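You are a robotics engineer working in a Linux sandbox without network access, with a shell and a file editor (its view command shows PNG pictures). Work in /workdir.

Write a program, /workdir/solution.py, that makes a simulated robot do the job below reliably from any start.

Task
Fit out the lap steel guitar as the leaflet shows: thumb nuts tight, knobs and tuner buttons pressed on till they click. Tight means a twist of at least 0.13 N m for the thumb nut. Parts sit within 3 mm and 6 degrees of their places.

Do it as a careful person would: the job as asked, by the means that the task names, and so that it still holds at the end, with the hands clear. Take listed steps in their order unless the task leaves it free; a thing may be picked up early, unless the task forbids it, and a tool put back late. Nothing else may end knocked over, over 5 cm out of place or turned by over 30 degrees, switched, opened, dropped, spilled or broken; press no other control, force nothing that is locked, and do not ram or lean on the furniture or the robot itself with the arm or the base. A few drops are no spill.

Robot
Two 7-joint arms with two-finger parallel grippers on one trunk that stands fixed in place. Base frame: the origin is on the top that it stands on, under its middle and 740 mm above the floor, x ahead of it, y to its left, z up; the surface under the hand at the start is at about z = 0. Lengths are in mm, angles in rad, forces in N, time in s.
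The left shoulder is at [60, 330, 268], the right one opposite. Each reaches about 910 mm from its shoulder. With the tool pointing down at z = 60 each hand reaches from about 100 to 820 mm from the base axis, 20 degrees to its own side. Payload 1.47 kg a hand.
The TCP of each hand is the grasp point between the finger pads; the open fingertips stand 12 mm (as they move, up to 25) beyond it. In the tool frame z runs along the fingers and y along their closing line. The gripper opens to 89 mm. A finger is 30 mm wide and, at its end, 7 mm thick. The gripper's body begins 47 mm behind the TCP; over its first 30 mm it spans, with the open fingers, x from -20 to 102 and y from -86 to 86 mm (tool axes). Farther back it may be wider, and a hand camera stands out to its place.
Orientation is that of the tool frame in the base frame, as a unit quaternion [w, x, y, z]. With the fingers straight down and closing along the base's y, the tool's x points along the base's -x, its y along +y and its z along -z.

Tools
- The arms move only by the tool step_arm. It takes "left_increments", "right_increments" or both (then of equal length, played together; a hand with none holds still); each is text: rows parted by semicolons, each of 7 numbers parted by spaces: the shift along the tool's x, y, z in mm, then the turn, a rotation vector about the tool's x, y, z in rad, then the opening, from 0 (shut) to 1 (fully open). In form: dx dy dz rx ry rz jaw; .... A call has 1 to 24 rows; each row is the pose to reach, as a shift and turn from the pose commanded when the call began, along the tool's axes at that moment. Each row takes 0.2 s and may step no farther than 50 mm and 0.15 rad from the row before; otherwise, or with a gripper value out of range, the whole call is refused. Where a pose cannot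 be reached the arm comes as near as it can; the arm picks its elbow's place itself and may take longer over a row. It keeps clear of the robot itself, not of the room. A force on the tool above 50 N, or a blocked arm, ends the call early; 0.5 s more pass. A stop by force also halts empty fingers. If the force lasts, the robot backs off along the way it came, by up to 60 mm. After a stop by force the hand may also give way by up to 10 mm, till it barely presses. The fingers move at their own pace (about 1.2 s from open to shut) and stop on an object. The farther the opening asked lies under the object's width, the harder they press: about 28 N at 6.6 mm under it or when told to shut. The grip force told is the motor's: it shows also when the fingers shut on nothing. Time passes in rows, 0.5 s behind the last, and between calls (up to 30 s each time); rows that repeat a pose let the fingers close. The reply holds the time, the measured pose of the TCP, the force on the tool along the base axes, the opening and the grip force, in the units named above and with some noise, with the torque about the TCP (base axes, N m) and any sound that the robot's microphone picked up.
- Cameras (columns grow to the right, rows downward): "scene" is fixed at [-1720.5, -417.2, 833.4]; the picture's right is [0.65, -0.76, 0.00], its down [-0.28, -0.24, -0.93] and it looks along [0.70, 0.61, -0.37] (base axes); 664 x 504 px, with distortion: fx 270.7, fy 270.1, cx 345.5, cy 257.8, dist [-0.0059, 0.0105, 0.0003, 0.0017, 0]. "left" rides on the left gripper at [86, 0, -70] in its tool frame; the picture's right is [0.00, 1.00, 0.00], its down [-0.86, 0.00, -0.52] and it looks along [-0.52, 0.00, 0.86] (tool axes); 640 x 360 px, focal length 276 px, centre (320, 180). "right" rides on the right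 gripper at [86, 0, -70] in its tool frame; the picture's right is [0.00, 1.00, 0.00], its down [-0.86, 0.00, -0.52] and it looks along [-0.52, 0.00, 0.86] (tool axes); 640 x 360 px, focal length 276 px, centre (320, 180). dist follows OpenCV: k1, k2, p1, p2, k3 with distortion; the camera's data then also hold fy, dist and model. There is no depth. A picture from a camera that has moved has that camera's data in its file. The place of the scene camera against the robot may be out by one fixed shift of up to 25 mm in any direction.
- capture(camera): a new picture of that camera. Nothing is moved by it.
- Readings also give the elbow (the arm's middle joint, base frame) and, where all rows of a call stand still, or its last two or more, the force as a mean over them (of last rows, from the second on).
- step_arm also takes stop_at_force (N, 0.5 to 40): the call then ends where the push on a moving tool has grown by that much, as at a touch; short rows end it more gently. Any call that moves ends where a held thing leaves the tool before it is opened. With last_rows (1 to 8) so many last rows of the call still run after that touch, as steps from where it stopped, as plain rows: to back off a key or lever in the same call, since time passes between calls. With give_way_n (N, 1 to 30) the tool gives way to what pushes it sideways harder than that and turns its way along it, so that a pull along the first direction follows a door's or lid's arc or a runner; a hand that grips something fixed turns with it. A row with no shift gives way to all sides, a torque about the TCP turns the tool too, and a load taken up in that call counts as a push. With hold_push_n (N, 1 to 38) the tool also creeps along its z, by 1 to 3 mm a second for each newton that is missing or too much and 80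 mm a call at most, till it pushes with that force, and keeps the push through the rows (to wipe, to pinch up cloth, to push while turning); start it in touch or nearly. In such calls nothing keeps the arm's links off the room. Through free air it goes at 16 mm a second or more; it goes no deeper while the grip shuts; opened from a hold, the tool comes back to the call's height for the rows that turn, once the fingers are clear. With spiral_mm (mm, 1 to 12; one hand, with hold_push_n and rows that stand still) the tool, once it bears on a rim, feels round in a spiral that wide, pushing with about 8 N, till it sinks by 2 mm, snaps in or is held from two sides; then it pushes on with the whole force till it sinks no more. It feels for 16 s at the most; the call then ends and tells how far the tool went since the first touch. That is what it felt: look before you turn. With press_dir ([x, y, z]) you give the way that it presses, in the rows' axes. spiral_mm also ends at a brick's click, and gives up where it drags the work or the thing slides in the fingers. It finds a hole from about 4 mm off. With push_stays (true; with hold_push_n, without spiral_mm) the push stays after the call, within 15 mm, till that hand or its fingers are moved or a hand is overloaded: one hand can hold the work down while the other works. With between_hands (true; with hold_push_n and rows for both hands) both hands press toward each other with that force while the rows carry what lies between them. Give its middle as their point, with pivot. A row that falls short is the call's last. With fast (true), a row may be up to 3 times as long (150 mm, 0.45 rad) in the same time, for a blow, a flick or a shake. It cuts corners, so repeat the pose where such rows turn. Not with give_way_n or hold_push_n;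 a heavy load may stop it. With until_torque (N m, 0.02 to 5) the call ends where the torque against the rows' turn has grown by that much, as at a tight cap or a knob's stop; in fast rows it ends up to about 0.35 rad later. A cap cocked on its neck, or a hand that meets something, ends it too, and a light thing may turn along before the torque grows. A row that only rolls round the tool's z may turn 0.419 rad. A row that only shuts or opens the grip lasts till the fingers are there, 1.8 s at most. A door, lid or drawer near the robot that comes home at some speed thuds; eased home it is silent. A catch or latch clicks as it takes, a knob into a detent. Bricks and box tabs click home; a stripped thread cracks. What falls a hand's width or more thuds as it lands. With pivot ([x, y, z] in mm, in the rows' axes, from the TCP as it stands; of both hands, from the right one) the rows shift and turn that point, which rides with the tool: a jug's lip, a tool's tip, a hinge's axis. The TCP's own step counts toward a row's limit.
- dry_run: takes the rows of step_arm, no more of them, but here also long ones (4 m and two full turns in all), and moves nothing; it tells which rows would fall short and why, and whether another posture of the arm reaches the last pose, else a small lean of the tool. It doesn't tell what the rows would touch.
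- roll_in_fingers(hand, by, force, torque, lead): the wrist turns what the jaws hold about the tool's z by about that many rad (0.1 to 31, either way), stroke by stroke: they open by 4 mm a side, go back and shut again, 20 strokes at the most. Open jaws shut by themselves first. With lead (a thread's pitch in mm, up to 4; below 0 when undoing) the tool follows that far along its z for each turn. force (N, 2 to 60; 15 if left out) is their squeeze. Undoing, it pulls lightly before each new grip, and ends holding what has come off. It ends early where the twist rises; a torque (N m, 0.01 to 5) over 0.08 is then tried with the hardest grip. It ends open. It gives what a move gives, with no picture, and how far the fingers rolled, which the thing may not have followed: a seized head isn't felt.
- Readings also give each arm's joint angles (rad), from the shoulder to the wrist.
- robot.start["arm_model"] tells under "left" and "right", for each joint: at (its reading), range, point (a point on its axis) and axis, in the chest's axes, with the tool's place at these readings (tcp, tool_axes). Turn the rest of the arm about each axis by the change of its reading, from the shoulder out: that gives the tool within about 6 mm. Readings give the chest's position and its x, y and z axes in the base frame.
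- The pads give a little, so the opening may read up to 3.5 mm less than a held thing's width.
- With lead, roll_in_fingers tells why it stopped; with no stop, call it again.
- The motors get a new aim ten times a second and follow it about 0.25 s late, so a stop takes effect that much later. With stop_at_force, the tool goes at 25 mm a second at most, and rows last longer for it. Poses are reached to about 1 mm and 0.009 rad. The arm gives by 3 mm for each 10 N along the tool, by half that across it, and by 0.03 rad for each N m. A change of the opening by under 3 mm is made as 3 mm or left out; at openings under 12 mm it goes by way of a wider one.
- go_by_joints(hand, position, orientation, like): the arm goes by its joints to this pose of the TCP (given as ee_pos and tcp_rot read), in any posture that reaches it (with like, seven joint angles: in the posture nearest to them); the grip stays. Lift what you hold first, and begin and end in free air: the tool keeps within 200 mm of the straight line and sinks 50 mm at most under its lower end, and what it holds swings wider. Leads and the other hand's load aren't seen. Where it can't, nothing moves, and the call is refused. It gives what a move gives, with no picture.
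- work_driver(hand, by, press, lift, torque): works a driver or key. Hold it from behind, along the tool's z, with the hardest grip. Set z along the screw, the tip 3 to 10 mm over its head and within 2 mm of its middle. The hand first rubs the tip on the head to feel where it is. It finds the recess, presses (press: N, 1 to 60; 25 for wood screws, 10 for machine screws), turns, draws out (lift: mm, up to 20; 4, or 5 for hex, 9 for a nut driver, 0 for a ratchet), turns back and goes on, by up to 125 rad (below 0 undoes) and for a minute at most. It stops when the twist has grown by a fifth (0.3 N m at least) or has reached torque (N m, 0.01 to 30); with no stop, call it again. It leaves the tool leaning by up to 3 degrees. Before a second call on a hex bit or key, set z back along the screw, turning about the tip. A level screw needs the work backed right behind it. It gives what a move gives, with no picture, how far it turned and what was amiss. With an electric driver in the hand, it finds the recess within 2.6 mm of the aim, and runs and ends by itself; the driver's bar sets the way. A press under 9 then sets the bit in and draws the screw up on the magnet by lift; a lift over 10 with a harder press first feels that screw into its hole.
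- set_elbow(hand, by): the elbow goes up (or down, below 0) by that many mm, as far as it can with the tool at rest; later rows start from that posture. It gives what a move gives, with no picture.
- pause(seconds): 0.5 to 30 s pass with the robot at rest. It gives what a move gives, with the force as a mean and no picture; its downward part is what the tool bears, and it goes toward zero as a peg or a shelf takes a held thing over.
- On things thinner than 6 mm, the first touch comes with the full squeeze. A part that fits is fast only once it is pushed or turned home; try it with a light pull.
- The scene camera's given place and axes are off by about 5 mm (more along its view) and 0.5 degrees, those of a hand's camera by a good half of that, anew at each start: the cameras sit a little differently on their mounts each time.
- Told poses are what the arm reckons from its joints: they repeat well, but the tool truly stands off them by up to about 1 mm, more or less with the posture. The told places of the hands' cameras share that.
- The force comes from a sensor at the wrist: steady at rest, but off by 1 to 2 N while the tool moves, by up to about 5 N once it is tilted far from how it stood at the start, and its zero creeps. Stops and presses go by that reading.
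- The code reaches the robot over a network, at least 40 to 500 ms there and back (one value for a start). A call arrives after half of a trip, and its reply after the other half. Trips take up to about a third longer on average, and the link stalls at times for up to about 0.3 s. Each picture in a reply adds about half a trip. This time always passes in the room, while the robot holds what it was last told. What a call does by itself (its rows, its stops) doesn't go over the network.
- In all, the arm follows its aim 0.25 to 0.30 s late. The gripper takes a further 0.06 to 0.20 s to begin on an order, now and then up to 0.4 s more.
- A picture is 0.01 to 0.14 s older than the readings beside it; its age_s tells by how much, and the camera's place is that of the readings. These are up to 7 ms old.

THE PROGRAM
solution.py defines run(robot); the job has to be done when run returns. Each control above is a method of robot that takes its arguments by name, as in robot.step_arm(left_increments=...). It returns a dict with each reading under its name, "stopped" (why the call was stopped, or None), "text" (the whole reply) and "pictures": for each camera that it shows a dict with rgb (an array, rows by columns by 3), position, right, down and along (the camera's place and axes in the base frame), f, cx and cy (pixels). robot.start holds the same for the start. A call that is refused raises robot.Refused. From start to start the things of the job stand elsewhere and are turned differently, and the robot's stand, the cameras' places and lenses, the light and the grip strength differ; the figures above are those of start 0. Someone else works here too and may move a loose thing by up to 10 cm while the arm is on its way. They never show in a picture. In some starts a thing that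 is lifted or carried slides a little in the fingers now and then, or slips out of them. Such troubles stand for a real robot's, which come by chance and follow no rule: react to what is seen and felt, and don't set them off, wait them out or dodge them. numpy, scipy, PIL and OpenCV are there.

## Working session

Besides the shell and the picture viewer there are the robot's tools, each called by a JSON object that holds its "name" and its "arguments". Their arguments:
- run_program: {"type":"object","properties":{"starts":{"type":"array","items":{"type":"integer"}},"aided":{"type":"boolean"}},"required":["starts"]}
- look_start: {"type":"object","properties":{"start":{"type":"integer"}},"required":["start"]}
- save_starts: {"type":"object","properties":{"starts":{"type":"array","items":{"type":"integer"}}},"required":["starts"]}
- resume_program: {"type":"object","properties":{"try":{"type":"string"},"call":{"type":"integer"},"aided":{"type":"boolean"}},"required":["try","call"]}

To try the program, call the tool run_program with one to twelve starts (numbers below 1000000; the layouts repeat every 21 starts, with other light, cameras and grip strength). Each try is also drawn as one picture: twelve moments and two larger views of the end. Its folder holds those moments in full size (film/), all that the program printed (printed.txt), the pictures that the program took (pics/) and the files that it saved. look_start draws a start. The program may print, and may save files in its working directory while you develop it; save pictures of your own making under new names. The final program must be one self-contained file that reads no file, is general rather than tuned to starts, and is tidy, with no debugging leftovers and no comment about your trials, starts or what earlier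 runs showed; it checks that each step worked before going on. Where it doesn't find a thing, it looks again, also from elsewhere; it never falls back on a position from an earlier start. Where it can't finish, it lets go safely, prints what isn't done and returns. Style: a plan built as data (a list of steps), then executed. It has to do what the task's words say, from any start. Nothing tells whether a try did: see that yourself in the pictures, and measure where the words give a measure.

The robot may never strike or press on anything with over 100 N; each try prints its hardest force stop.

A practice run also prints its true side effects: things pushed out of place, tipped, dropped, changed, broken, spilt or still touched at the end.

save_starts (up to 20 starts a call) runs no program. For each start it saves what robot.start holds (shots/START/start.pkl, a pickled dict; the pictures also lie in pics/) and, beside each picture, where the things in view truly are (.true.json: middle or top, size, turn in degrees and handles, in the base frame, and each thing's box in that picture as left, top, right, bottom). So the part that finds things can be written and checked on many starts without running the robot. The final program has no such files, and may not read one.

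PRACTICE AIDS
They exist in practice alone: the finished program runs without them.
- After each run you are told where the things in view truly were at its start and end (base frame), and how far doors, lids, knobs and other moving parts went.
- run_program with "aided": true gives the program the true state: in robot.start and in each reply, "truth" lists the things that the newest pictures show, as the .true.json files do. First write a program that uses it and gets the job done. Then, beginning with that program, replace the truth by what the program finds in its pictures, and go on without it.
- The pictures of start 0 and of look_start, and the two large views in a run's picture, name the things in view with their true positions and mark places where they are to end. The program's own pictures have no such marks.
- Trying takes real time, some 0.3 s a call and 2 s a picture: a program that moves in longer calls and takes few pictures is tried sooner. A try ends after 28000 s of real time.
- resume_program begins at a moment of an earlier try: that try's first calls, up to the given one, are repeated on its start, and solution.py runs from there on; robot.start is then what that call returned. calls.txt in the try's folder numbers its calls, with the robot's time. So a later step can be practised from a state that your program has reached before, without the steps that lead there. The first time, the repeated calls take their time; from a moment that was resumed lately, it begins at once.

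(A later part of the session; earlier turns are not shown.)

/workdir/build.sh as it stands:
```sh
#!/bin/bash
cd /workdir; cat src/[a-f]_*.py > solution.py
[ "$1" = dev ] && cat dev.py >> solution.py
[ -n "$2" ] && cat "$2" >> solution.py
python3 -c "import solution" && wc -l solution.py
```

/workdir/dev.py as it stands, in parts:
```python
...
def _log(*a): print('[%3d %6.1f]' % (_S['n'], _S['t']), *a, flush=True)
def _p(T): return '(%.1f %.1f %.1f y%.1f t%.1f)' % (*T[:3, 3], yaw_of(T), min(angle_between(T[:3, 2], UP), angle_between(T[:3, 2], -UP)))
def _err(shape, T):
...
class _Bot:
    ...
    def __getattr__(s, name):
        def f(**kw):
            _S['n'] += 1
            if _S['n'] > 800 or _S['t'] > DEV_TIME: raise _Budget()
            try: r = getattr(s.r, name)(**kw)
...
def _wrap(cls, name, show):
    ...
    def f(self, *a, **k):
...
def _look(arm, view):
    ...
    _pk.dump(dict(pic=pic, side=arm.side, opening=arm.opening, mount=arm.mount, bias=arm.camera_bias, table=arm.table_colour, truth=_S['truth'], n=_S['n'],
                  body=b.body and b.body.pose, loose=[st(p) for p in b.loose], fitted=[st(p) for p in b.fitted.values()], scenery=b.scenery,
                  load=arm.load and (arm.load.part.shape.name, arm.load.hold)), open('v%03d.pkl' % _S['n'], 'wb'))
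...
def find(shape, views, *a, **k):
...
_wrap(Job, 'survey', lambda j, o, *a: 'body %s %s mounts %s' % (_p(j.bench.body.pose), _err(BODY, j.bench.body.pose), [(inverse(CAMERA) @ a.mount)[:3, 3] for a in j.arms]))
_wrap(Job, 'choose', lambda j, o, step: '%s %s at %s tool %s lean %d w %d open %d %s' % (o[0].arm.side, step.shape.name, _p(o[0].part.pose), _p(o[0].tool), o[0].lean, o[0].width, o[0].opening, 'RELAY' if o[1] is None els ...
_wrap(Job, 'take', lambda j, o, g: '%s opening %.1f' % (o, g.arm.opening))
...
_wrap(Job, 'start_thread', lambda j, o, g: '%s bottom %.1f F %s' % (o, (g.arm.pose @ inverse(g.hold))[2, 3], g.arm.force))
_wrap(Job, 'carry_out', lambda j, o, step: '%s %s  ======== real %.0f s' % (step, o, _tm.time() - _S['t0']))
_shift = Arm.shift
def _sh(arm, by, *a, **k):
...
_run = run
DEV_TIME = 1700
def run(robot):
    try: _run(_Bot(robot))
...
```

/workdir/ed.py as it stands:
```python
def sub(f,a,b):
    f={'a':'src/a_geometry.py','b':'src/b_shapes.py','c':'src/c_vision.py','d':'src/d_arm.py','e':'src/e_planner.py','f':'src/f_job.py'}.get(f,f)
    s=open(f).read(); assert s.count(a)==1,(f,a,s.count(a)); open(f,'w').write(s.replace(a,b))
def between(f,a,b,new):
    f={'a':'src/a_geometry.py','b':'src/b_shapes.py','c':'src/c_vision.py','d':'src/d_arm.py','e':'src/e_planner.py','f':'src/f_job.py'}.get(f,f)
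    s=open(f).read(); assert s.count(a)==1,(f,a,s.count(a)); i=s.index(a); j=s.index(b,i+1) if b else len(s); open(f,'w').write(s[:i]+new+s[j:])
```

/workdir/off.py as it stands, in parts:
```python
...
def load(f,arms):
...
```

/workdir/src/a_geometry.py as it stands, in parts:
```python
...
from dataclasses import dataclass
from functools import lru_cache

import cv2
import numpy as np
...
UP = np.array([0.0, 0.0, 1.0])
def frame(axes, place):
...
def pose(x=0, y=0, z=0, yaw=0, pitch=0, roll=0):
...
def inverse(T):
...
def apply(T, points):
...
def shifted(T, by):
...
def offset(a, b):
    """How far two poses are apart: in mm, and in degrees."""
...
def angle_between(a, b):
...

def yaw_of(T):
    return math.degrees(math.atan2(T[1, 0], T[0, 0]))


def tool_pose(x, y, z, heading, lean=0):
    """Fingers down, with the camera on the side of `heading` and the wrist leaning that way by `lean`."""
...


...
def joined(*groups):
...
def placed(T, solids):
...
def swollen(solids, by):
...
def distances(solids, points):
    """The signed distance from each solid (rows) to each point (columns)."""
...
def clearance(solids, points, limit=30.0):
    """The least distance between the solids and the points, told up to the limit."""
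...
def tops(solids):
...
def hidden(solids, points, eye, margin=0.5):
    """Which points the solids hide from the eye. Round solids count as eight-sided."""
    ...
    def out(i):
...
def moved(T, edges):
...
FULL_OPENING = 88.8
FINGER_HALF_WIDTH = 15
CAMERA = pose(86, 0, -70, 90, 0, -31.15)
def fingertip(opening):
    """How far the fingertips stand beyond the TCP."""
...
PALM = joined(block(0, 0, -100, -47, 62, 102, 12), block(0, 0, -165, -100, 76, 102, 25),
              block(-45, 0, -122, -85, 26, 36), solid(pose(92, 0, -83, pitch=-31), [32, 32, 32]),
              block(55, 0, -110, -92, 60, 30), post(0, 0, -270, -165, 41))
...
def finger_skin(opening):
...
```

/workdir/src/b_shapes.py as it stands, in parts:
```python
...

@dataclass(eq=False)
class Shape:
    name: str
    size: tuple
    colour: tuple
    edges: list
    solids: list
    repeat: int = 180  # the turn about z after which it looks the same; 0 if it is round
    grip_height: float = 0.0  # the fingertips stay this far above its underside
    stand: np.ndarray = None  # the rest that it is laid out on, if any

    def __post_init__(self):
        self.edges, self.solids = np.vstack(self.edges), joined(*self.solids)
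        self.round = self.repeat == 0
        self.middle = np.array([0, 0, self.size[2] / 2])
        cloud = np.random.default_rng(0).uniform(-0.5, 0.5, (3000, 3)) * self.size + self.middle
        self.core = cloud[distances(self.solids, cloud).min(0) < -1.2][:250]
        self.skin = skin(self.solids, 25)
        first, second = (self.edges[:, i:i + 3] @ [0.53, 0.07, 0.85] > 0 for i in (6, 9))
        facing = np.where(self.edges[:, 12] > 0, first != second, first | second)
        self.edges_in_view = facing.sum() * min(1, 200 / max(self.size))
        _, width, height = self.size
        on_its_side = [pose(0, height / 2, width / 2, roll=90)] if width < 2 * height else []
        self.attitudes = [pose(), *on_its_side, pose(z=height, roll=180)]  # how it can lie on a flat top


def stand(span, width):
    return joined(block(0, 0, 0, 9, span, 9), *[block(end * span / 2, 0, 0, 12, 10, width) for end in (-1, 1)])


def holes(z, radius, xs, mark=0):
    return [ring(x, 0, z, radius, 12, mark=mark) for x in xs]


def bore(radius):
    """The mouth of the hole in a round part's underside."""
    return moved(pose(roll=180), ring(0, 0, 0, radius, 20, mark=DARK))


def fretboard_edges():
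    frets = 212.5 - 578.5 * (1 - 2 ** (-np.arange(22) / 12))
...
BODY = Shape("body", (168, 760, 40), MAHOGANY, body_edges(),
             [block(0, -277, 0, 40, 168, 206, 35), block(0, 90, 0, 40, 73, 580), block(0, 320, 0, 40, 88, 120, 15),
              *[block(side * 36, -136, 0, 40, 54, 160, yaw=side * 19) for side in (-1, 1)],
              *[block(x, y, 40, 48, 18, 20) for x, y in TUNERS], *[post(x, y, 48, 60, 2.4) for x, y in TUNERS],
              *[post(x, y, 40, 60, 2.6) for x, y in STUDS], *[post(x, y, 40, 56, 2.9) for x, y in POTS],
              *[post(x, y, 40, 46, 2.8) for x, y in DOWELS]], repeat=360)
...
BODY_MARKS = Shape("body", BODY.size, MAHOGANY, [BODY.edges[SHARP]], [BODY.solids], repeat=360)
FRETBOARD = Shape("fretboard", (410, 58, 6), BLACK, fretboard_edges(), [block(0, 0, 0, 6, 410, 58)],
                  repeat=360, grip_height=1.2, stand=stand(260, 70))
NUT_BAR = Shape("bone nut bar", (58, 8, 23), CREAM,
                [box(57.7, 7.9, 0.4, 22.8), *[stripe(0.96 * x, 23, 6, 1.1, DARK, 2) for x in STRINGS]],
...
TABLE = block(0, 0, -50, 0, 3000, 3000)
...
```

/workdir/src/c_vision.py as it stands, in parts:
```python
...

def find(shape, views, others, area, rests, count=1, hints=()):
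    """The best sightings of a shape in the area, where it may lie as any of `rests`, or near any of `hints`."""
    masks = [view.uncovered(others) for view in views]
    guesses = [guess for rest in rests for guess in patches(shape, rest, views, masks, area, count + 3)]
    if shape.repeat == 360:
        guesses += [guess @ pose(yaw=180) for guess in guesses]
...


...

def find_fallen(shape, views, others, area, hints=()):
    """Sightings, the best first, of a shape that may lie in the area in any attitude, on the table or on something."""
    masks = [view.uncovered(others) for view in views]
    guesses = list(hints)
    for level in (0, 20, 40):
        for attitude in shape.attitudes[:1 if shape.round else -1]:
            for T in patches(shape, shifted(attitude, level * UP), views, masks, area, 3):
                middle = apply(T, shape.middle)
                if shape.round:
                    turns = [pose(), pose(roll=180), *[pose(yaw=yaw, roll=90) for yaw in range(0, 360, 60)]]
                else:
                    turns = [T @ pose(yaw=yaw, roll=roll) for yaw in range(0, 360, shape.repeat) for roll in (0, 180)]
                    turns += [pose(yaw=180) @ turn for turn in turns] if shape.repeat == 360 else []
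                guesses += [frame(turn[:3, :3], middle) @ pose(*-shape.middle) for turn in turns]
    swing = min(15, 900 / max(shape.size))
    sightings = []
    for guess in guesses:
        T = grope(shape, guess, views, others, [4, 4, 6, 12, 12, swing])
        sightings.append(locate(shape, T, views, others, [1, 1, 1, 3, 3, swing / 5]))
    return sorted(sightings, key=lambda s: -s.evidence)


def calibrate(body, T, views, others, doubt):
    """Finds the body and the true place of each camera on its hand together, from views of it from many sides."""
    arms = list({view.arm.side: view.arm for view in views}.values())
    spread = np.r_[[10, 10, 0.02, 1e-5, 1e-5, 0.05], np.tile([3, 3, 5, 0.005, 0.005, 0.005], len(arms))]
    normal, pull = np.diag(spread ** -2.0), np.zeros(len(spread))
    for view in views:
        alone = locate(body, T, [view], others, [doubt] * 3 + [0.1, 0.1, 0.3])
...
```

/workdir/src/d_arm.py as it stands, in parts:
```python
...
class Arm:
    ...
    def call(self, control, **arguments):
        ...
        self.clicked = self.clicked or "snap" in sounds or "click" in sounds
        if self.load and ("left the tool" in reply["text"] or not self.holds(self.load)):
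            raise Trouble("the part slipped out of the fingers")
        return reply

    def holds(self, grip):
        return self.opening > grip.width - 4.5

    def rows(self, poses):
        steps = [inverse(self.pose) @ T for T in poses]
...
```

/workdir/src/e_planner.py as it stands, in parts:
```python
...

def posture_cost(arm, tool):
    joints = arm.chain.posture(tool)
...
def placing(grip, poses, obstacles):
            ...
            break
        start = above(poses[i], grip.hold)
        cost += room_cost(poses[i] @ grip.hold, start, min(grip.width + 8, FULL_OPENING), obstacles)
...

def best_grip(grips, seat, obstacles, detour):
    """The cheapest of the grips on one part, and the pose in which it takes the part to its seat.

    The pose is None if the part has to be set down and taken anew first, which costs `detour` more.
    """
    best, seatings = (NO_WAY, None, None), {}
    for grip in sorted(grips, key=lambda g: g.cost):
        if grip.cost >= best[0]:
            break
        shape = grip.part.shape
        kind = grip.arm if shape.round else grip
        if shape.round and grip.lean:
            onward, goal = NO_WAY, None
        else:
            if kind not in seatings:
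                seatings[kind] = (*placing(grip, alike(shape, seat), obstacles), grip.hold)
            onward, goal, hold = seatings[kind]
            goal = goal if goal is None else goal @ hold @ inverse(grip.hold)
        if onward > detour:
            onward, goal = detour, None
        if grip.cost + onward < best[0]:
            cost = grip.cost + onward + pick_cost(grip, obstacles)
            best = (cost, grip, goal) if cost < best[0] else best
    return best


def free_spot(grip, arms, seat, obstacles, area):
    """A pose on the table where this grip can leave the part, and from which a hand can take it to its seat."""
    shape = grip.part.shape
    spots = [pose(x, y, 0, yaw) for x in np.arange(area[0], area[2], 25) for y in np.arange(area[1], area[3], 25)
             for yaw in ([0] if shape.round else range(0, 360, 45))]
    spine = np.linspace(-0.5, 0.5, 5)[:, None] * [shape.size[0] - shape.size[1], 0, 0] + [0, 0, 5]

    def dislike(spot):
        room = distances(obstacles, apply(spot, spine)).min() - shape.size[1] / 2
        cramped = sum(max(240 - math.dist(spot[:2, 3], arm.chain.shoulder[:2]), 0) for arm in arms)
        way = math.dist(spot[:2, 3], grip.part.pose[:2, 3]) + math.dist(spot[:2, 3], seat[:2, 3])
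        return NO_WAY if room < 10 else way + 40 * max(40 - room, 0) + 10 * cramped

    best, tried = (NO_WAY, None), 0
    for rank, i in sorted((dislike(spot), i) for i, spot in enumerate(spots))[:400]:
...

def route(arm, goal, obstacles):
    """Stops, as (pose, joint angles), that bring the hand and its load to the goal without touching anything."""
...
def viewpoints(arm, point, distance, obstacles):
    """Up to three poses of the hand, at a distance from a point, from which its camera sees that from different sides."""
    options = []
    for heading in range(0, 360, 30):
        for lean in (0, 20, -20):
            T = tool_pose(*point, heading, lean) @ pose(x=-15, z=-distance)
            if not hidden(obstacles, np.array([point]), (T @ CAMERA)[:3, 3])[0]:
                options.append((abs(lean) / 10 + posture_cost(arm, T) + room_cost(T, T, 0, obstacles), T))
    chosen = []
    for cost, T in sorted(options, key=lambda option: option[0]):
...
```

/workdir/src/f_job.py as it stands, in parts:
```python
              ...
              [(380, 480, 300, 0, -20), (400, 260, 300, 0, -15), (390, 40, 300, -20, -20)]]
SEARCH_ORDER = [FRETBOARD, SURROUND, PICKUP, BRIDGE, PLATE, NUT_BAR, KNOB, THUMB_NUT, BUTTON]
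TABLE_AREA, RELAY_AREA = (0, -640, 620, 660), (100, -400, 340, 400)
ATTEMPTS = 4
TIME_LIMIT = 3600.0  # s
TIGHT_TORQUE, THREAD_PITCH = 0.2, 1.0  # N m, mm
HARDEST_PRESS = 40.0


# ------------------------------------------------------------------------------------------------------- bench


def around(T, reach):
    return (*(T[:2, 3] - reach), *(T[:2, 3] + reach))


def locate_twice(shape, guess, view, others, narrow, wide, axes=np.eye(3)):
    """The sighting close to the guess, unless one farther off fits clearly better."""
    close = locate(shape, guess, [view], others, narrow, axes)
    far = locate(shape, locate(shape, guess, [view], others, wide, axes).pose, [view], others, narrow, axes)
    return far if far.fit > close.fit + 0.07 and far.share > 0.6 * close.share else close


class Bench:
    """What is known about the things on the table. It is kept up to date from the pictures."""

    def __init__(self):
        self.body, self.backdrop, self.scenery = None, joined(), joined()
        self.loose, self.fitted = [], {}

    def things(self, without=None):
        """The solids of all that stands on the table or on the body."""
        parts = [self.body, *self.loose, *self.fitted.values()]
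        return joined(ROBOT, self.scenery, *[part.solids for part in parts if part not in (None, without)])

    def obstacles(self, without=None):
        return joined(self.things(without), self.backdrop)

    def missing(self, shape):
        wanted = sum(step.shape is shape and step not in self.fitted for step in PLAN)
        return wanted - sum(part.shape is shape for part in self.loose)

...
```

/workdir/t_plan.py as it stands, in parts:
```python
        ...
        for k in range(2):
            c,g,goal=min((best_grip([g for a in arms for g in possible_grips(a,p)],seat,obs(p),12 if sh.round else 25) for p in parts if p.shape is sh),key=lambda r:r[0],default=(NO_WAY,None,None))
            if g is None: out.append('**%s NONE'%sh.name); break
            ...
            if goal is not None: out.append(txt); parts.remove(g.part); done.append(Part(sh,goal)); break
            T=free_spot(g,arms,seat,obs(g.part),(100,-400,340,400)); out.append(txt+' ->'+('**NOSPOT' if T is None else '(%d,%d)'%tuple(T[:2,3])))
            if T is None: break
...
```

```bash
cd /workdir; python3 - <<'E'
from ed import *
sub('a','''def tool_pose(''','''def tilt_of(T):
    return angle_between(T[:3, 2], UP)


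def tool_pose(''')
sub('a','''def yaw_of(T):
    return math.degrees(math.atan2(T[1, 0], T[0, 0]))
''','''def yaw_of(T, axis=0):
    return math.degrees(math.atan2(T[1, axis], T[0, axis]))
''')
between('b','        _, width, height = self.size','\n\ndef stand(','''        self.tumbles = self.size[1] < 2 * self.size[2]  # it may come to lie on its side or upside down
''')
between('c','def find_fallen(','def calibrate(','''def find_fallen(shape, views, others, area, hints=()):
    """Sightings, the best first, of a shape that may lie in the area in any attitude, on the table or on something."""
    _, width, height = shape.size
    attitudes = [pose()] + [pose(0, height / 2, width / 2, roll=90)] * (shape.tumbles and not shape.round)
    guesses = list(hints)
    for level in (0, 20, 43):
        masks = [view.uncovered(others[tops(others) > level + 4]) for view in views]
        for T in [T for A in attitudes for T in patches(shape, shifted(A, level * UP), views, masks, area, 3)]:
            turns = [T, T @ (pose(roll=180) if shape.tumbles else pose(yaw=180))]
            turns += [pose(yaw=yaw, roll=90) for yaw in range(0, 360, 60) if shape.round]
            guesses += [frame(turn[:3, :3], apply(T, shape.middle)) @ pose(*-shape.middle) for turn in turns]
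    swing = min(15, 900 / max(shape.size))
    sightings = []
    for guess in guesses:
        T = grope(shape, guess, views, others, [4, 4, 6, 12, 12, swing])
        sightings.append(locate(shape, T, views, others, [1, 1, 1, 3, 3, swing / 5]))
    return sorted(sightings, key=lambda s: -s.evidence)


def levelled(shape, sighting, views, others, levels):
    """The sighting's pose, set exactly upright and onto one of the levels if the views bear that out."""
    T = sighting.pose
    z = min([*levels, T[2, 3]], key=lambda level: abs(level - T[2, 3]) or 2.5)
    flat = locate(shape, pose(*apply(T, shape.middle)[:2], z, yaw_of(T)), views, others, lying_spread(shape, 1.5))
    return flat.pose if tilt_of(T) < 8 and flat.fit > sighting.fit - 0.08 else T


''')
sub('d','''            raise Trouble("the part slipped out of the fingers")
''','''            grip, self.load = self.load, None
            grip.part.pose, grip.part.lost = self.pose @ inverse(grip.hold), True
            raise Trouble("the part slipped out of the fingers")
''')
sub('d','not self.holds(self.load)):','self.opening < self.load.width - 4.5):')
sub('d','''    def holds(self, grip):
        return self.opening > grip.width - 4.5

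''','')
between('e','@dataclass(eq=False)\nclass Part:','def posture_cost(','''@dataclass(eq=False)
class Part:
    shape: Shape
    pose: np.ndarray
    lost: bool = False  # if so, the pose is where it was last

    @property
    def solids(self):
        return placed(self.pose, self.shape.solids)

    @property
    def upright(self):
        return tilt_of(self.pose) < 0.8


@dataclass(eq=False)
class Grip:
    arm: Arm
    part: Part
    hold: np.ndarray  # the tool's pose in the part's frame
    width: float
    slant: float  # how far from straight up the hand backs away; a leaning hand has to come in from its side
    cost: float
    relays: int = 0  # how often the part must be set down and taken anew before it can go to its seat
    leaves: np.ndarray = None  # for a fallen part, its pose over a spot of the table when this grip lets it go
    opening: float = 0.0

    def __post_init__(self):
        self.origin = self.part.pose

    @property
    def tool(self):
        return self.part.pose @ self.hold

    @property
    def way(self):
        return pose(yaw=yaw_of(self.tool), pitch=self.slant)[:3, 2]

    @property
    def start(self):
        """The pose from which the hand sets in."""
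        lowest = apply(self.tool, finger_skin(round(self.opening)))[:, 2].min()
        return shifted(self.tool, self.way * max(CLEAR_HEIGHT - lowest, 30) / self.way[2])

    def lowest(self, T):
        """The height of the lowest point of part and fingers, with the part at T."""
        return min(apply(T, self.part.shape.skin)[:, 2].min(),
                   apply(T @ self.hold, finger_skin(round(self.width)))[:, 2].min() - 0.7)

    def above(self, T):
        """The tool's pose that keeps the held part clear above the pose T."""
        return shifted(T, UP * max(CLEAR_HEIGHT - self.lowest(T), 15)) @ self.hold


def alike(shape, T):
    """All the poses in which the shape is the same as at T."""
    return [T @ pose(yaw=yaw) for yaw in range(0, 360, shape.repeat or 15)]


def upright_grips(arm, part):
    shape = part.shape
    length, width, height = shape.size
    if shape.round:
        sides = [(turn, width, 0, 0) for turn in range(0, 360, 15)]
    else:
        sides = [(turn, width, share * length, abs(share) * length / 5)
                 for turn in (0, 180) for share in (0, 0.1, -0.1, 0.2, -0.2, 0.3, -0.3)]
        sides += [(turn, length, 0, 4) for turn in (90, 270) if length < FULL_OPENING - 4]
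    for turn, span, along, cost in sides:
        for lean in (0, 15, 25, 35) if shape.round else (0, 10, -10, 20, -20, 30):
            corner = FINGER_HALF_WIDTH * math.sin(math.radians(abs(lean)))
            if shape.round:
                tips = pose(z=max(shape.grip_height, corner + 1), yaw=turn)
            else:
                tips = pose(along, 0, shape.grip_height + corner, turn) @ pose(x=-6 * np.sign(lean))
            hold = tips @ tool_pose(0, 0, 0, 0, lean) @ pose(z=-fingertip(span))
            yield Grip(arm, part, hold, span, 1.4 * lean, cost + abs(lean) * (0.1 if shape.round else 0.2 + 2 / height),
                       relays=int(shape.round and lean > 0))


def fallen_grips(arm, part):
    """Grips on a part that lies tilted, on its side or upside down.

    A hand that takes it leaning one way, and sets it down leaning the other, turns it by up to a quarter.
    """
    shape = part.shape
    first = yaw_of(part.pose, 2 if shape.round else 0)
    for heading in first + np.arange(0, 360, 30 if shape.round and abs(part.pose[2, 2]) > 0.9 else 90):
        T = inverse(pose(*apply(part.pose, shape.middle)[:2], 0, heading)) @ part.pose
        points = apply(T, shape.skin)
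        length, width, _ = np.ptp(points, axis=0)
        pitch = math.degrees(math.atan2(T[0, 2], T[2, 2]))
        for lean in (0, 25, -25, 40, -50) if width < FULL_OPENING - 4 else ():
            turn = -pitch if abs(pitch) < 100 else -90 * np.sign(lean) * (length < 45)
            turn = turn if abs(T[1, 2]) < 0.7 and -56 < lean + turn < 46 else 0
            low_corner = min(length / 2 - 3, 22 - length / 2) if abs(turn) > 60 else 5
            for along, depth in product((0, length / 4, -length / 4) if length > 45 else (0,), (0, 0.35)):
                section = points[np.abs(points[:, 0] - along) < 16]
                (_, left, bottom), (_, right, top) = section.min(0), section.max(0)
                tips = tool_pose(along + np.sign(lean) * low_corner, (left + right) / 2,
                                 max(bottom, 0) + max(1, depth * (top - bottom)), 0, lean)
                hold = inverse(T) @ tips @ pose(-np.sign(lean) * FINGER_HALF_WIDTH, 0, -fingertip(right - left))
                leaves = pose(pitch=turn) @ T
                relays = 1 + round(tilt_of(leaves) / 90)
                grip = Grip(arm, part, hold, right - left, 0 if abs(turn) > 20 else 1.4 * np.clip(lean, -25, 25),
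                            abs(lean) / 10 + abs(along) / 10 + 8 * depth + 10 * relays, relays)
                grip.leaves = shifted(leaves, -np.r_[apply(leaves, shape.middle)[:2], grip.lowest(leaves)])
                yield grip


def possible_grips(arms, part):
    return [grip for arm in arms for grip in (upright_grips if part.upright else fallen_grips)(arm, part)]


''')
sub('a','from functools import lru_cache\n','from functools import lru_cache\nfrom itertools import product\n')
sub('e','start = above(poses[i], grip.hold)','start = grip.above(poses[i])')
between('e','def best_grip(','def route(','''def best_grip(grips, seat, obstacles, detour):
    """The cost of the cheapest of the grips on one part, that grip, and the pose in which it takes the part to its seat.

    The pose is None if the part has to be set down and taken anew first, which costs `detour` more.
    """
    best, seatings = (NO_WAY, None, None), {}
    for grip in sorted(grips, key=lambda g: g.cost):
        if grip.cost >= best[0]:
            break
        shape, onward, goal = grip.part.shape, NO_WAY, None
        if not grip.relays:
            kind = grip.arm if shape.round else grip
            if kind not in seatings:
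                seatings[kind] = (*placing(grip, alike(shape, seat), obstacles), grip.hold)
            onward, goal, hold = seatings[kind]
            goal = goal if goal is None else goal @ hold @ inverse(grip.hold)
        if onward > detour:
            onward, goal = detour, None
        if grip.cost + onward < best[0]:
            cost = grip.cost + onward + pick_cost(grip, obstacles)
            best = (cost, grip, goal) if cost < best[0] else best
    return best


def onward_cost(grip, T, arms, seat, obstacles):
    """The cost of going on toward the seat after this grip has let the part go at T."""
    shape = grip.part.shape
    if tilt_of(T) < 45:
        grips = possible_grips(arms, Part(shape, pose(*T[:3, 3] * [1, 1, grip.leaves is None], yaw_of(T))))
        return best_grip([g for g in grips if g.cost < 0.5], seat, obstacles, NO_WAY)[0]
    grips = [g for g in possible_grips(arms, Part(shape, T)) if g.relays < grip.relays]
    return best_grip(grips, seat, obstacles, 0)[0] - 10 * grip.relays


def free_spot(grip, arms, seat, obstacles, area, rests):
    """A pose on the table, or on one of the rests, where this grip can leave the part for a better one."""
    shape, plain = grip.part.shape, grip.leaves is None
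    leaves = pose() if plain else grip.leaves
    spots = [pose(x, y, 0, yaw) for x in np.arange(area[0], area[2], 25) for y in np.arange(area[1], area[3], 25)
             for yaw in ([0] if shape.round and plain else range(0, 360, 45))]
    spine = apply(leaves, np.linspace(-0.5, 0.5, 5)[:, None] * [shape.size[0] - shape.size[1], 0, 0] + shape.middle)

    def dislike(spot):
        room = distances(obstacles, apply(spot, spine * [1, 1, 0] + [0, 0, 5])).min() - shape.size[1] / 2
        cramped = sum(max(240 - math.dist(spot[:2, 3], arm.chain.shoulder[:2]), 0) for arm in arms)
        way = math.dist(spot[:2, 3], grip.part.pose[:2, 3]) + math.dist(spot[:2, 3], seat[:2, 3])
        return NO_WAY if room < 10 else way + 40 * max(40 - room, 0) + 10 * cramped

    ranked = sorted(((dislike(spot), spot) for spot in spots), key=lambda option: option[0])[:400]
    on_rests = [rest @ pose(yaw=yaw - yaw_of(leaves)) for rest in rests for yaw in (0, 180)]
    best, tried = (NO_WAY, None), 0
    for spot in on_rests + [spot for rank, spot in ranked if rank < NO_WAY]:
        if best[0] < 5 + tried / 2 or tried > 80:
            break
        cost, goal = placing(grip, alike(shape, spot) if shape.round and plain else [spot @ leaves], obstacles)
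        if cost < best[0]:
            cost += onward_cost(grip, goal, arms, seat, obstacles)
            best, tried = (cost, goal) if cost < best[0] else best, tried + 1
    return best[1]


''')
between('e','    options = []\n    for heading in range(0, 360, 30):','    chosen = []','''    options = []
    for heading, lean in product(range(0, 360, 30), (15, 0, -15)):
        T = tool_pose(*point, heading, lean) @ pose(x=-15, z=-distance)
        cost = (15 - lean) / 10 + 20 * hidden(obstacles, np.array([point]), (T @ CAMERA)[:3, 3])[0]
        options.append((cost + posture_cost(arm, T) + room_cost(T, T, 0, obstacles), T))
''')
E
python3 - <<'E'
from ed import *
between('f','SEARCH_ORDER =',None,'''SEARCH_ORDER = [FRETBOARD, SURROUND, PICKUP, BRIDGE, PLATE, NUT_BAR, KNOB, THUMB_NUT, BUTTON]
TABLE_AREA, RELAY_AREA = (-40, -640, 620, 660), (100, -400, 340, 400)
LEVELS = (0, 12, 18, 40, 46)  # the tops on which a part may stand: table, rests, what lies on them, body, fretboard
ATTEMPTS, PASSES = 6, 3
TIME_LIMIT = 4500.0  # s
TIGHT_TORQUE, THREAD_PITCH = 0.2, 1.0  # N m, mm
HARDEST_PRESS = 40.0
SEATED = 2.6  # a part that seems to stay higher than this above its seat has caught on something


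# ------------------------------------------------------------------------------------------------------- bench


def around(T, reach):
    return (*(T[:2, 3] - reach), *(T[:2, 3] + reach))


def locate_twice(shape, guess, view, others, narrow, wide, axes=np.eye(3)):
    """The sighting close to the guess, unless one farther off fits clearly better."""
    close = locate(shape, guess, [view], others, narrow, axes)
    far = locate(shape, locate(shape, guess, [view], others, wide, axes).pose, [view], others, narrow, axes)
    return far if far.fit > close.fit + 0.07 and far.share > 0.6 * close.share else close


class Bench:
    """What is known about the things on the table. It is kept up to date from the pictures."""

    def __init__(self):
        self.body, self.backdrop, self.scenery = None, joined(), joined()
        self.loose, self.fitted, self.rests = [], {}, {}

    def parts(self, without=None):
        return [part for part in [*self.loose, *self.fitted.values()] if part is not without and not part.lost]

    def things(self, without=None):
        """The solids of all that stands on the table or on the body."""
        body = [] if self.body in (None, without) else [self.body]
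        return joined(ROBOT, self.scenery, *[part.solids for part in body + self.parts(without)])

    def obstacles(self, without=None):
        return joined(self.things(without), self.backdrop)

    def at_hand(self, shape):
        return [part for part in self.loose if part.shape is shape and not part.lost]

    def missing(self, shape):
        return sum(step.shape is shape and step not in self.fitted for step in PLAN) - len(self.at_hand(shape))

    def add(self, part):
        """Takes note of a part that was found. One that sits on a free seat counts as fitted."""
        for step in PLAN:
            if step.shape is part.shape and step not in self.fitted and part.upright:
                for seat in alike(part.shape, self.body.pose @ step.seat):
                    x, y, z = (inverse(seat) @ part.pose)[:3, 3]
                    in_line = part.shape.round or offset(seat, part.pose)[1] * part.shape.size[0] < 200
                    if in_line and math.hypot(x, y) < 2 and -2 < z < step.rest + 2:
                        self.fitted[step] = part
                        return
        self.loose.append(part)

    def find_body(self, views, others):
        guesses = patches(BODY, pose(), views, [view.uncovered(others) for view in views], (100, -700, 760, 700), 2)
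        sightings = [locate(BODY, guess, views, others, [8, 8, 0.02, 0.01, 0.01, 1.2]) for guess in guesses]
        sightings = [locate(BODY, s.pose, views, others, [2, 2, 0.02, 0.01, 0.01, 0.3]) for s in sightings]
        return max(sightings, key=lambda s: s.fit * min(s.share, 1), default=Sighting(pose()))

    def find_scenery(self, views):
        facing = self.body.pose if self.body.pose[0, 0] > 0 else self.body.pose @ pose(yaw=180)
        self.backdrop = placed(facing, BACKDROP)
        for shape in BYSTANDERS:
            for sighting in find(shape, views, self.things(), (100, -760, 620, 760), [0]):
                self.scenery = joined(self.scenery, placed(sighting.pose, shape.solids))

    def find_parts(self, views):
        """Finds the parts that stand as they were laid out: upright, on the table or on their rests."""
        for shape in filter(self.missing, SEARCH_ORDER):
            levels = [0] if shape.stand is None else [12, 0]
            for sighting in find(shape, views, self.things(), TABLE_AREA, levels, self.missing(shape)):
                self.loose.append(Part(shape, sighting.pose))
                if sighting.pose[2, 3] > 6:
                    self.rests[shape] = [sighting.pose]
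                    self.scenery = joined(self.scenery, placed(shifted(sighting.pose, -12 * UP), shape.stand))

    def candidates(self, shape, views, area, hints=()):
        """Sightings at different places, the best first, of what may be an unknown part of the shape lying anyhow."""
        taken, kept = joined(*[part.solids for part in self.parts()]), []
        for sighting in find_fallen(shape, views, self.things(), area, hints):
            if sighting.score > 0.35 and clearance(taken, apply(sighting.pose, shape.core)) > -2:
                kept.append(sighting)
                taken = joined(taken, placed(sighting.pose, shape.solids))
        return kept

    def follow_loose(self, part, view):
        """Corrects the poses of a loose part and its neighbours from a near view. The part is lost if it is gone."""
        for other in self.parts(part):
            if other in self.loose and math.dist(other.pose[:2, 3], part.pose[:2, 3]) < 90:
                sighting = locate(other.shape, other.pose, [view], self.things(other), lying_spread(other.shape, 1))
                other.pose = sighting.pose if sighting.score > 0.55 else other.pose
        shape, others = part.shape, self.things(part)
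        in_view = len(view.visible(moved(part.pose, shape.edges), others)) > 0.45 * shape.edges_in_view
        if part.upright:
            levels = [part.pose[2, 3]] + [0] * bool(part.pose[2, 3] > 1)
            found = find(shape, [view], others, around(part.pose, 130), levels, 2, [part.pose])
            poses = [T for sighting in found for T in alike(shape, sighting.pose)]
        else:
            sighting = locate(shape, part.pose, [view], others, lying_spread(shape, 1))
            poses = [sighting.pose] * bool(sighting.score > 0.35)
        nearest = min(poses, key=lambda T: sum(offset(T, part.pose)), default=None)
        if nearest is not None and (in_view or offset(nearest, part.pose)[0] < 15):
            part.pose = nearest
        else:
            part.lost = in_view

    def follow_held(self, grip, view):
        """Corrects how a part sits in the fingers, and tells whether it was seen there. What slides, slides down."""
        part, tool = grip.part, view.tool
        guess, narrow = tool @ inverse(grip.hold), [0.7, 0.3, 0.4, 0.2, 0.7, 0.3]
        if max(offset(guess, locate(part.shape, guess, [view], joined(), narrow, tool[:3, :3]).pose)) > 1.1:
            narrow = [0.7, 0.3, 3, 0.2, 1.5, 0.3]
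        sighting = locate_twice(part.shape, guess, view, joined(), narrow, [5, 0.3, 5, 0.2, 7, 0.3], tool[:3, :3])
        part.pose = sighting.pose if sighting.fit > 0.35 else guess
        grip.hold = inverse(part.pose) @ tool
        return sighting.fit > 0.35

    def follow_body(self, view):
        """Corrects the pose of the body, and with it those of the parts on it."""
        others = self.things(self.body)
        sighting = locate_twice(BODY, self.body.pose, view, others, [1.2, 1.2, 0.3, 0.03, 0.03, 0.15],
                                [7, 7, 0.3, 0.03, 0.03, 1])
        if sighting.fit < 0.4:
            sighting = self.find_body([view], others)
        if sighting.fit < 0.4:
            raise Trouble("the body is not to be seen")
        guess = self.body.pose if offset(sighting.pose, self.body.pose)[0] < 3 else sighting.pose
        others = joined(others, *[swollen(part.solids, 3) for part in self.fitted.values()])
        sighting = locate(BODY_MARKS, guess, [view], others, [0.8, 0.8, 0.3, 0.03, 0.03, 0.1])
        level = pose(*sighting.pose[:3, 3], yaw_of(sighting.pose))
        for part in self.fitted.values():
            part.pose = level @ inverse(self.body.pose) @ part.pose
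        self.body.pose = level

    def in_place(self, step, view):
        """Whether the view shows the step's part where it was put."""
        part = self.fitted[step]
        sighting = locate(part.shape, part.pose, [view], self.things(part), [1, 1, 1, 1, 1, 0.7])
        away = np.linalg.norm(apply(sighting.pose, part.shape.core) - apply(part.pose, part.shape.core), axis=1).max()
        return sighting.fit > 0.4 and sighting.share > 0.3 and away < 3 and offset(sighting.pose, part.pose)[1] < 5


# --------------------------------------------------------------------------------------------------------- job


class Job:
    """Carries out the steps of the plan. One arm works at a time while the other stays parked."""

    def __init__(self, robot):
        self.arms = [Arm(robot, side) for side in ("left", "right")]
        self.bench = Bench()
        self.fastened, self.sought_in_vain = set(), set()
        self.last_grip, self.shunned = None, []

    # ---- getting about

    def check_time(self):
        if max(arm.time for arm in self.arms) > TIME_LIMIT:
            raise Trouble("time is up")

    def travel(self, arm, goal):
        away, turn = offset(arm.pose, goal)
        if away < 100 and turn < 4:
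            if not arm.move(goal):
                raise Trouble("a move was stopped")
            return
        hands = [placed(other.pose, PALM) for other in self.arms if other is not arm]
        for stop in route(arm, goal, joined(TABLE, self.bench.obstacles(arm.load and arm.load.part), *hands)):
            arm.go(*stop)

    def park(self, arm):
        if not arm.parked:
            self.travel(arm, arm.mirrored(*PARKING))
            arm.parked = True

    def bring(self, arm, goal):
        for other in self.arms:
            if other is not arm:
                self.park(other)
        arm.parked = False
        self.travel(arm, goal)

    def clear_out(self):
        """Parks both arms, in the order that works."""
        for arm in self.arms * 2:
            with suppress(Trouble):
                self.park(arm)

    # ---- looking

    def look_from(self, arm, poses):
        """Views from those of the poses that the hand gets to, each taken only when it is asked for."""
        for T in poses:
            self.check_time()
            with suppress(Trouble):
                arm.set_jaw(0)
                self.bring(arm, T)
                yield arm.look()

    def look_about(self, round_number, arms):
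        points = VIEWPOINTS[round_number % len(VIEWPOINTS)]
        return [view for arm in arms for view in self.look_from(arm, [arm.mirrored(*point) for point in points])]

    def look_at(self, shape, T, distance=115):
        """Views from several sides of the place where a part is, or where it would land."""
        x, y, z = apply(T, shape.middle)
        options = [(arm, viewpoints(arm, (x, y, np.clip(z, 10, 55)), distance + max(shape.size) / 5,
                                    self.bench.obstacles())) for arm in self.arms]
        return self.look_from(*min(options, key=lambda option: (-len(option[1]), option[0].parked)))

    def survey(self, round_number):
        """Finds the body and the parts, and with the body's help how each camera sits on its hand."""
        bench = self.bench = Bench()
        self.clear_out()
        views = self.look_about(round_number, self.arms)
        for arm in self.arms:
            arm.table_colour = table_colour([view for view in views if view.arm is arm])
        sighting = bench.find_body(views, ROBOT)
        if sighting.fit < 0.2:
            raise Trouble("the body was not found")
        bench.body = Part(BODY, sighting.pose)
        bench.find_scenery(views)

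        ends, near = sorted(apply(sighting.pose, [[15, -290, 125], [0, 325, 125]]).tolist(), key=lambda p: p[1]), []
        for arm, end in zip(self.arms[::-1], ends):
            near += self.look_from(arm, [tool_pose(*end, heading) for heading in (-70, 0, 70)])
        for doubt in (3.5, 1):
            bench.body.pose = calibrate(BODY, bench.body.pose, near + views, ROBOT, doubt)
        fits = [locate(BODY, bench.body.pose, [view], ROBOT, [0.5, 0.5, 0.3, 0.03, 0.03, 0.05]).fit for view in near]
        if sum(fit > 0.45 for fit in fits) < 5:
            raise Trouble("the views of the body do not agree")
        bench.find_parts(views)
        if any(map(bench.missing, SEARCH_ORDER)):
            bench.find_parts(views + self.look_about(round_number + 1, self.arms))

    def inspect(self, shape, T):
        """Looks closely for a part of the shape near the pose T. Tells whether it found one."""
        bench, views = self.bench, list(self.look_at(shape, T))
        for sighting in bench.candidates(shape, views, around(T, 50 + max(shape.size) / 2), [T])[:1] if views else []:
            if sighting.score > SURE and sighting.evidence > 0.15:
                bench.add(Part(shape, levelled(shape, sighting, views, bench.things(), LEVELS)))
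                return True
        return False

    def seek(self, shape, views, area):
        """Follows up the best signs of a part of the shape in the views. Tells whether it found one."""
        return bool(views) and any(self.inspect(shape, s.pose) for s in self.bench.candidates(shape, views, area)[:2])

    def search(self, step):
        """Looks for lost parts near where they were and, if the step has no part then, all over the table."""
        bench, shape = self.bench, step.shape
        for part in [part for part in bench.loose if part.lost and part.shape is shape]:
            bench.loose.remove(part)
            if not self.inspect(shape, part.pose):
                self.seek(shape, list(self.look_at(shape, part.pose, 190)), around(part.pose, 250))
        for round_number, arm in product(range(len(VIEWPOINTS)), sorted(self.arms, key=lambda arm: arm.parked)):
            if not (step in bench.fitted or bench.at_hand(shape) or shape in self.sought_in_vain):
                self.seek(shape, self.look_about(round_number, [arm]), TABLE_AREA)
        if not (step in bench.fitted or bench.at_hand(shape)):
            self.sought_in_vain.add(shape)
            raise Trouble(f"no {shape.name} was found")

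    # ---- taking

    def choose(self, step):
        """The best grip on a part for the step, and its pose on the body; None if it has to be regripped first."""
        bench, options = self.bench, []
        for part in bench.at_hand(step.shape):
            grips = possible_grips(self.arms, part)
            for grip in grips:
                grip.cost += 2.5 * grip.arm.parked
                grip.cost += sum(15 for arm, T in self.shunned if arm is grip.arm and max(offset(T, grip.tool)) < 35)
            cost, grip, goal = best_grip(grips, bench.body.pose @ step.seat, bench.obstacles(part),
                                         12 if step.shape.round else 25)
            in_the_way = part.pose[2, 3] > 30
            options.append((cost - 50 * in_the_way, grip, goal))
        _, grip, goal = min(options, key=lambda option: option[0])
        if grip is None:
            raise Trouble(f"there is no room to grip the {step.shape.name}")
        return grip, goal if goal is None else inverse(bench.body.pose) @ goal

    def still_there(self, grip, leeway):
        """Looks at the part. Tells whether it lies within the leeway (mm and degrees) of where it was."""
        before = grip.part.pose
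        self.bench.follow_loose(grip.part, grip.arm.look())
        return not grip.part.lost and max(offset(before, grip.part.pose)) < leeway

    def take(self, grip):
        """Picks a part up. Tells False, with the hand clear, if the part does not lie where it was thought to."""
        arm, part = grip.arm, grip.part
        self.last_grip = grip
        self.bring(arm, grip.start)
        arm.set_jaw(grip.opening)
        if not self.still_there(grip, 4) or pick_cost(grip, self.bench.obstacles(part)) == NO_WAY:
            return False
        arm.set_jaw(grip.opening)
        arm.move(grip.start)
        if not arm.reaches(grip.tool):
            raise Trouble("the part is out of reach")
        if not arm.move(grip.tool, 5, stop_at_force=5):
            if offset(arm.pose, grip.tool)[0] > 2.5:
                raise Trouble("the fingers met something on the way down")
            arm.shift(0.7 * UP)
        if not self.still_there(grip, 2.5):
            arm.rise(grip.way)
            return False

        arm.set_jaw(0)
        if not -4 < arm.opening - grip.width < 1.5:
            arm.set_jaw(grip.opening)
            raise Trouble("the fingers did not close on the part")
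        x, _, z = (inverse(grip.tool) @ arm.pose)[:3, 3]
        grip.hold = grip.hold @ pose(x, 0, z)
        arm.load = grip
        arm.rise(grip.way)
        return True

    def fit(self, step):
        """Gets a part for the step into a hand that can bring it to its seat, and sets it in."""
        for _ in range(8):
            self.check_time()
            self.search(step)
            if step in self.bench.fitted:
                return
            grip, seat = self.choose(step)
            if self.take(grip):
                if seat is not None:
                    return self.set_in(step, grip, seat)
                self.set_aside(grip, step)
        raise Trouble(f"the {step.shape.name} could not be got into a good grip")

    # ---- setting down

    def lower(self, grip, T, entry, rest=0.0):
        """Lowers a held part toward the pose T till it bears on something. Tells how far above its rest it stays."""
        arm = grip.arm
        near = shifted(T, (entry + 3) * UP) @ grip.hold
        arm.move(grip.above(T))
        if arm.move(near, 5, stop_at_force=4) and offset(arm.pose, near)[0] > 0.3:
            arm.move(near)
        for force in (3, 8, 13):
            arm.move(shifted(T, (rest - 6) * UP) @ grip.hold, 1.5, stop_at_force=force)
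            gap = (arm.pose @ inverse(grip.hold))[2, 3] - T[2, 3] - rest
            if gap < 1.2 or (force > 3 and gap + rest > entry - 1):
                break
        return gap

    def let_go(self, grip):
        arm = grip.arm
        grip.part.pose, arm.load = arm.pose @ inverse(grip.hold), None
        arm.set_jaw(grip.width + 8)
        arm.rise(grip.way, CLEAR_HEIGHT + 8)

    def put_down(self, grip, T):
        """Leaves a held part at the pose T. One that is let go tilted has to be looked at anew."""
        part = grip.part
        self.bring(grip.arm, grip.above(T))
        if self.lower(grip, T, entry=3) > 4:
            raise Trouble("the part met something on its way down")
        self.let_go(grip)
        if grip.leaves is None:
            part.pose = pose(*part.pose[:2, 3], T[2, 3], yaw_of(part.pose))
        else:
            part.lost = True

    def set_aside(self, grip, step):
        """Puts a held part down on a free spot."""
        bench = self.bench
        bench.follow_held(grip, grip.arm.look())
        spot = free_spot(grip, self.arms, bench.body.pose @ step.seat, bench.obstacles(grip.part), RELAY_AREA,
                         bench.rests.get(step.shape, []))
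        if spot is None:
            raise Trouble("there is no free spot on the table")
        self.put_down(grip, spot)

    def put_down_here(self, grip):
        grip.arm.shift(-grip.lowest(grip.arm.pose @ inverse(grip.hold)) * UP, 5, stop_at_force=4)
        self.let_go(grip)

    def line_up(self, grip, seat):
        """Brings a held part over its seat. A long part hides the body, and is held to one side for the look."""
        bench, arm = self.bench, grip.arm
        aside = [-75 * (grip.part.shape.size[0] > 200), 0, 0]
        for _ in range(4):
            outlook = shifted(grip.above(bench.body.pose @ seat), aside)
            self.bring(arm, outlook)
            view = arm.look()
            if not bench.follow_held(grip, view):
                raise Trouble("the part does not sit in the fingers as it should")
            bench.follow_body(view)
            if max(offset(outlook, shifted(grip.above(bench.body.pose @ seat), aside))) < 5:
                return
        raise Trouble("the part and its seat do not keep still")

    def set_in(self, step, grip, seat):
        bench, arm = self.bench, grip.arm
        arm.clicked = False
        for attempt in range(4):
            self.line_up(grip, seat)
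            T = bench.body.pose @ seat
            gap = self.lower(grip, T, step.entry, step.rest)
            if gap > SEATED and attempt:
                arm.follow([arm.pose] * 2, hold_push_n=8, spiral_mm=3)
                gap = (arm.pose @ inverse(grip.hold))[2, 3] - T[2, 3] - step.rest
            if self.start_thread(grip) if step.fasten == "screw" else gap < SEATED:
                break
            arm.rise(UP)
        else:
            raise Trouble(f"the {step.shape.name} does not go onto its seat")
        self.let_go(grip)
        bench.loose.remove(grip.part)
        bench.fitted[step], grip.part.pose = grip.part, shifted(T, step.rest * UP)
        self.fastened.discard(step)
        if step.fasten == "press" and arm.clicked:
            self.fastened.add(step)
        self.check(step, [arm.look()])

    def check(self, step, views=()):
        """Gives a view, one of these or a new one, that shows the step's part in its place. If none does, it is lost."""
        bench, part = self.bench, self.bench.fitted[step]

        def all_views():
            yield from views
            yield from self.look_at(part.shape, part.pose)

        for view in all_views():
            with suppress(Trouble):
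                bench.follow_body(view)
            if bench.in_place(step, view):
                return view
        part.lost = True
        bench.loose.append(bench.fitted.pop(step))
        raise Trouble(f"the {step.shape.name} is not in its place")

    # ---- fastening

    def start_thread(self, grip):
        """Turns a held nut a little way onto its stud. Tells whether it then withstands a light pull."""
        arm = grip.arm
        nut = arm.pose @ inverse(grip.hold)
        arm.follow([nut @ pose(yaw=-turn) @ grip.hold for turn in range(8, 137, 8)], hold_push_n=3)
        return not arm.shift(5 * UP, 0.8, stop_at_force=3)

    def over(self, step, tips, opening):
        """Brings a hand over a fitted part. Gives it, and its pose with the fingertips `tips` mm above the part's seat."""
        part, seat, options = self.bench.fitted[step], self.bench.body.pose @ step.seat, []
        for arm in self.arms:
            cost, T = placing(next(upright_grips(arm, part)), alike(part.shape, seat), self.bench.obstacles(part))
            options.append((cost + 10 * arm.parked, arm, T))
        _, arm, T = min(options, key=lambda option: option[0])
        if T is None:
            raise Trouble(f"there is no room for the hand at the {part.shape.name}")
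        x, y, z = seat[:3, 3]
        self.bring(arm, tool_pose(x, y, CLEAR_HEIGHT + 8 + fingertip(opening), yaw_of(T)))
        arm.set_jaw(opening)
        return arm, tool_pose(x, y, z + tips + fingertip(opening), yaw_of(T))

    def screw(self, step):
        """Turns a nut down its stud till the twist has risen to the torque."""
        arm, T = self.over(step, step.rest + step.shape.grip_height, step.shape.size[0] + 8)
        for _ in range(6):
            if not arm.move(frame(arm.pose[:3, :3], T[:3, 3]), 5, stop_at_force=5):
                raise Trouble("the fingers met something on the way to the nut")
            reply = arm.call("roll_in_fingers", hand=arm.side, by=31, force=15, torque=TIGHT_TORQUE, lead=THREAD_PITCH / 2)
            arm.jaw = arm.opening
            if reply["stopped"]:
                break
            T[2, 3] = max(T[2, 3] - 3, step.seat[2, 3] + 9 + fingertip(arm.opening))
        arm.rise(UP, CLEAR_HEIGHT + 8)
        if "twist" not in (reply["stopped"] or ""):
            raise Trouble("the nut did not come tight")
        return arm

    def press(self, step):
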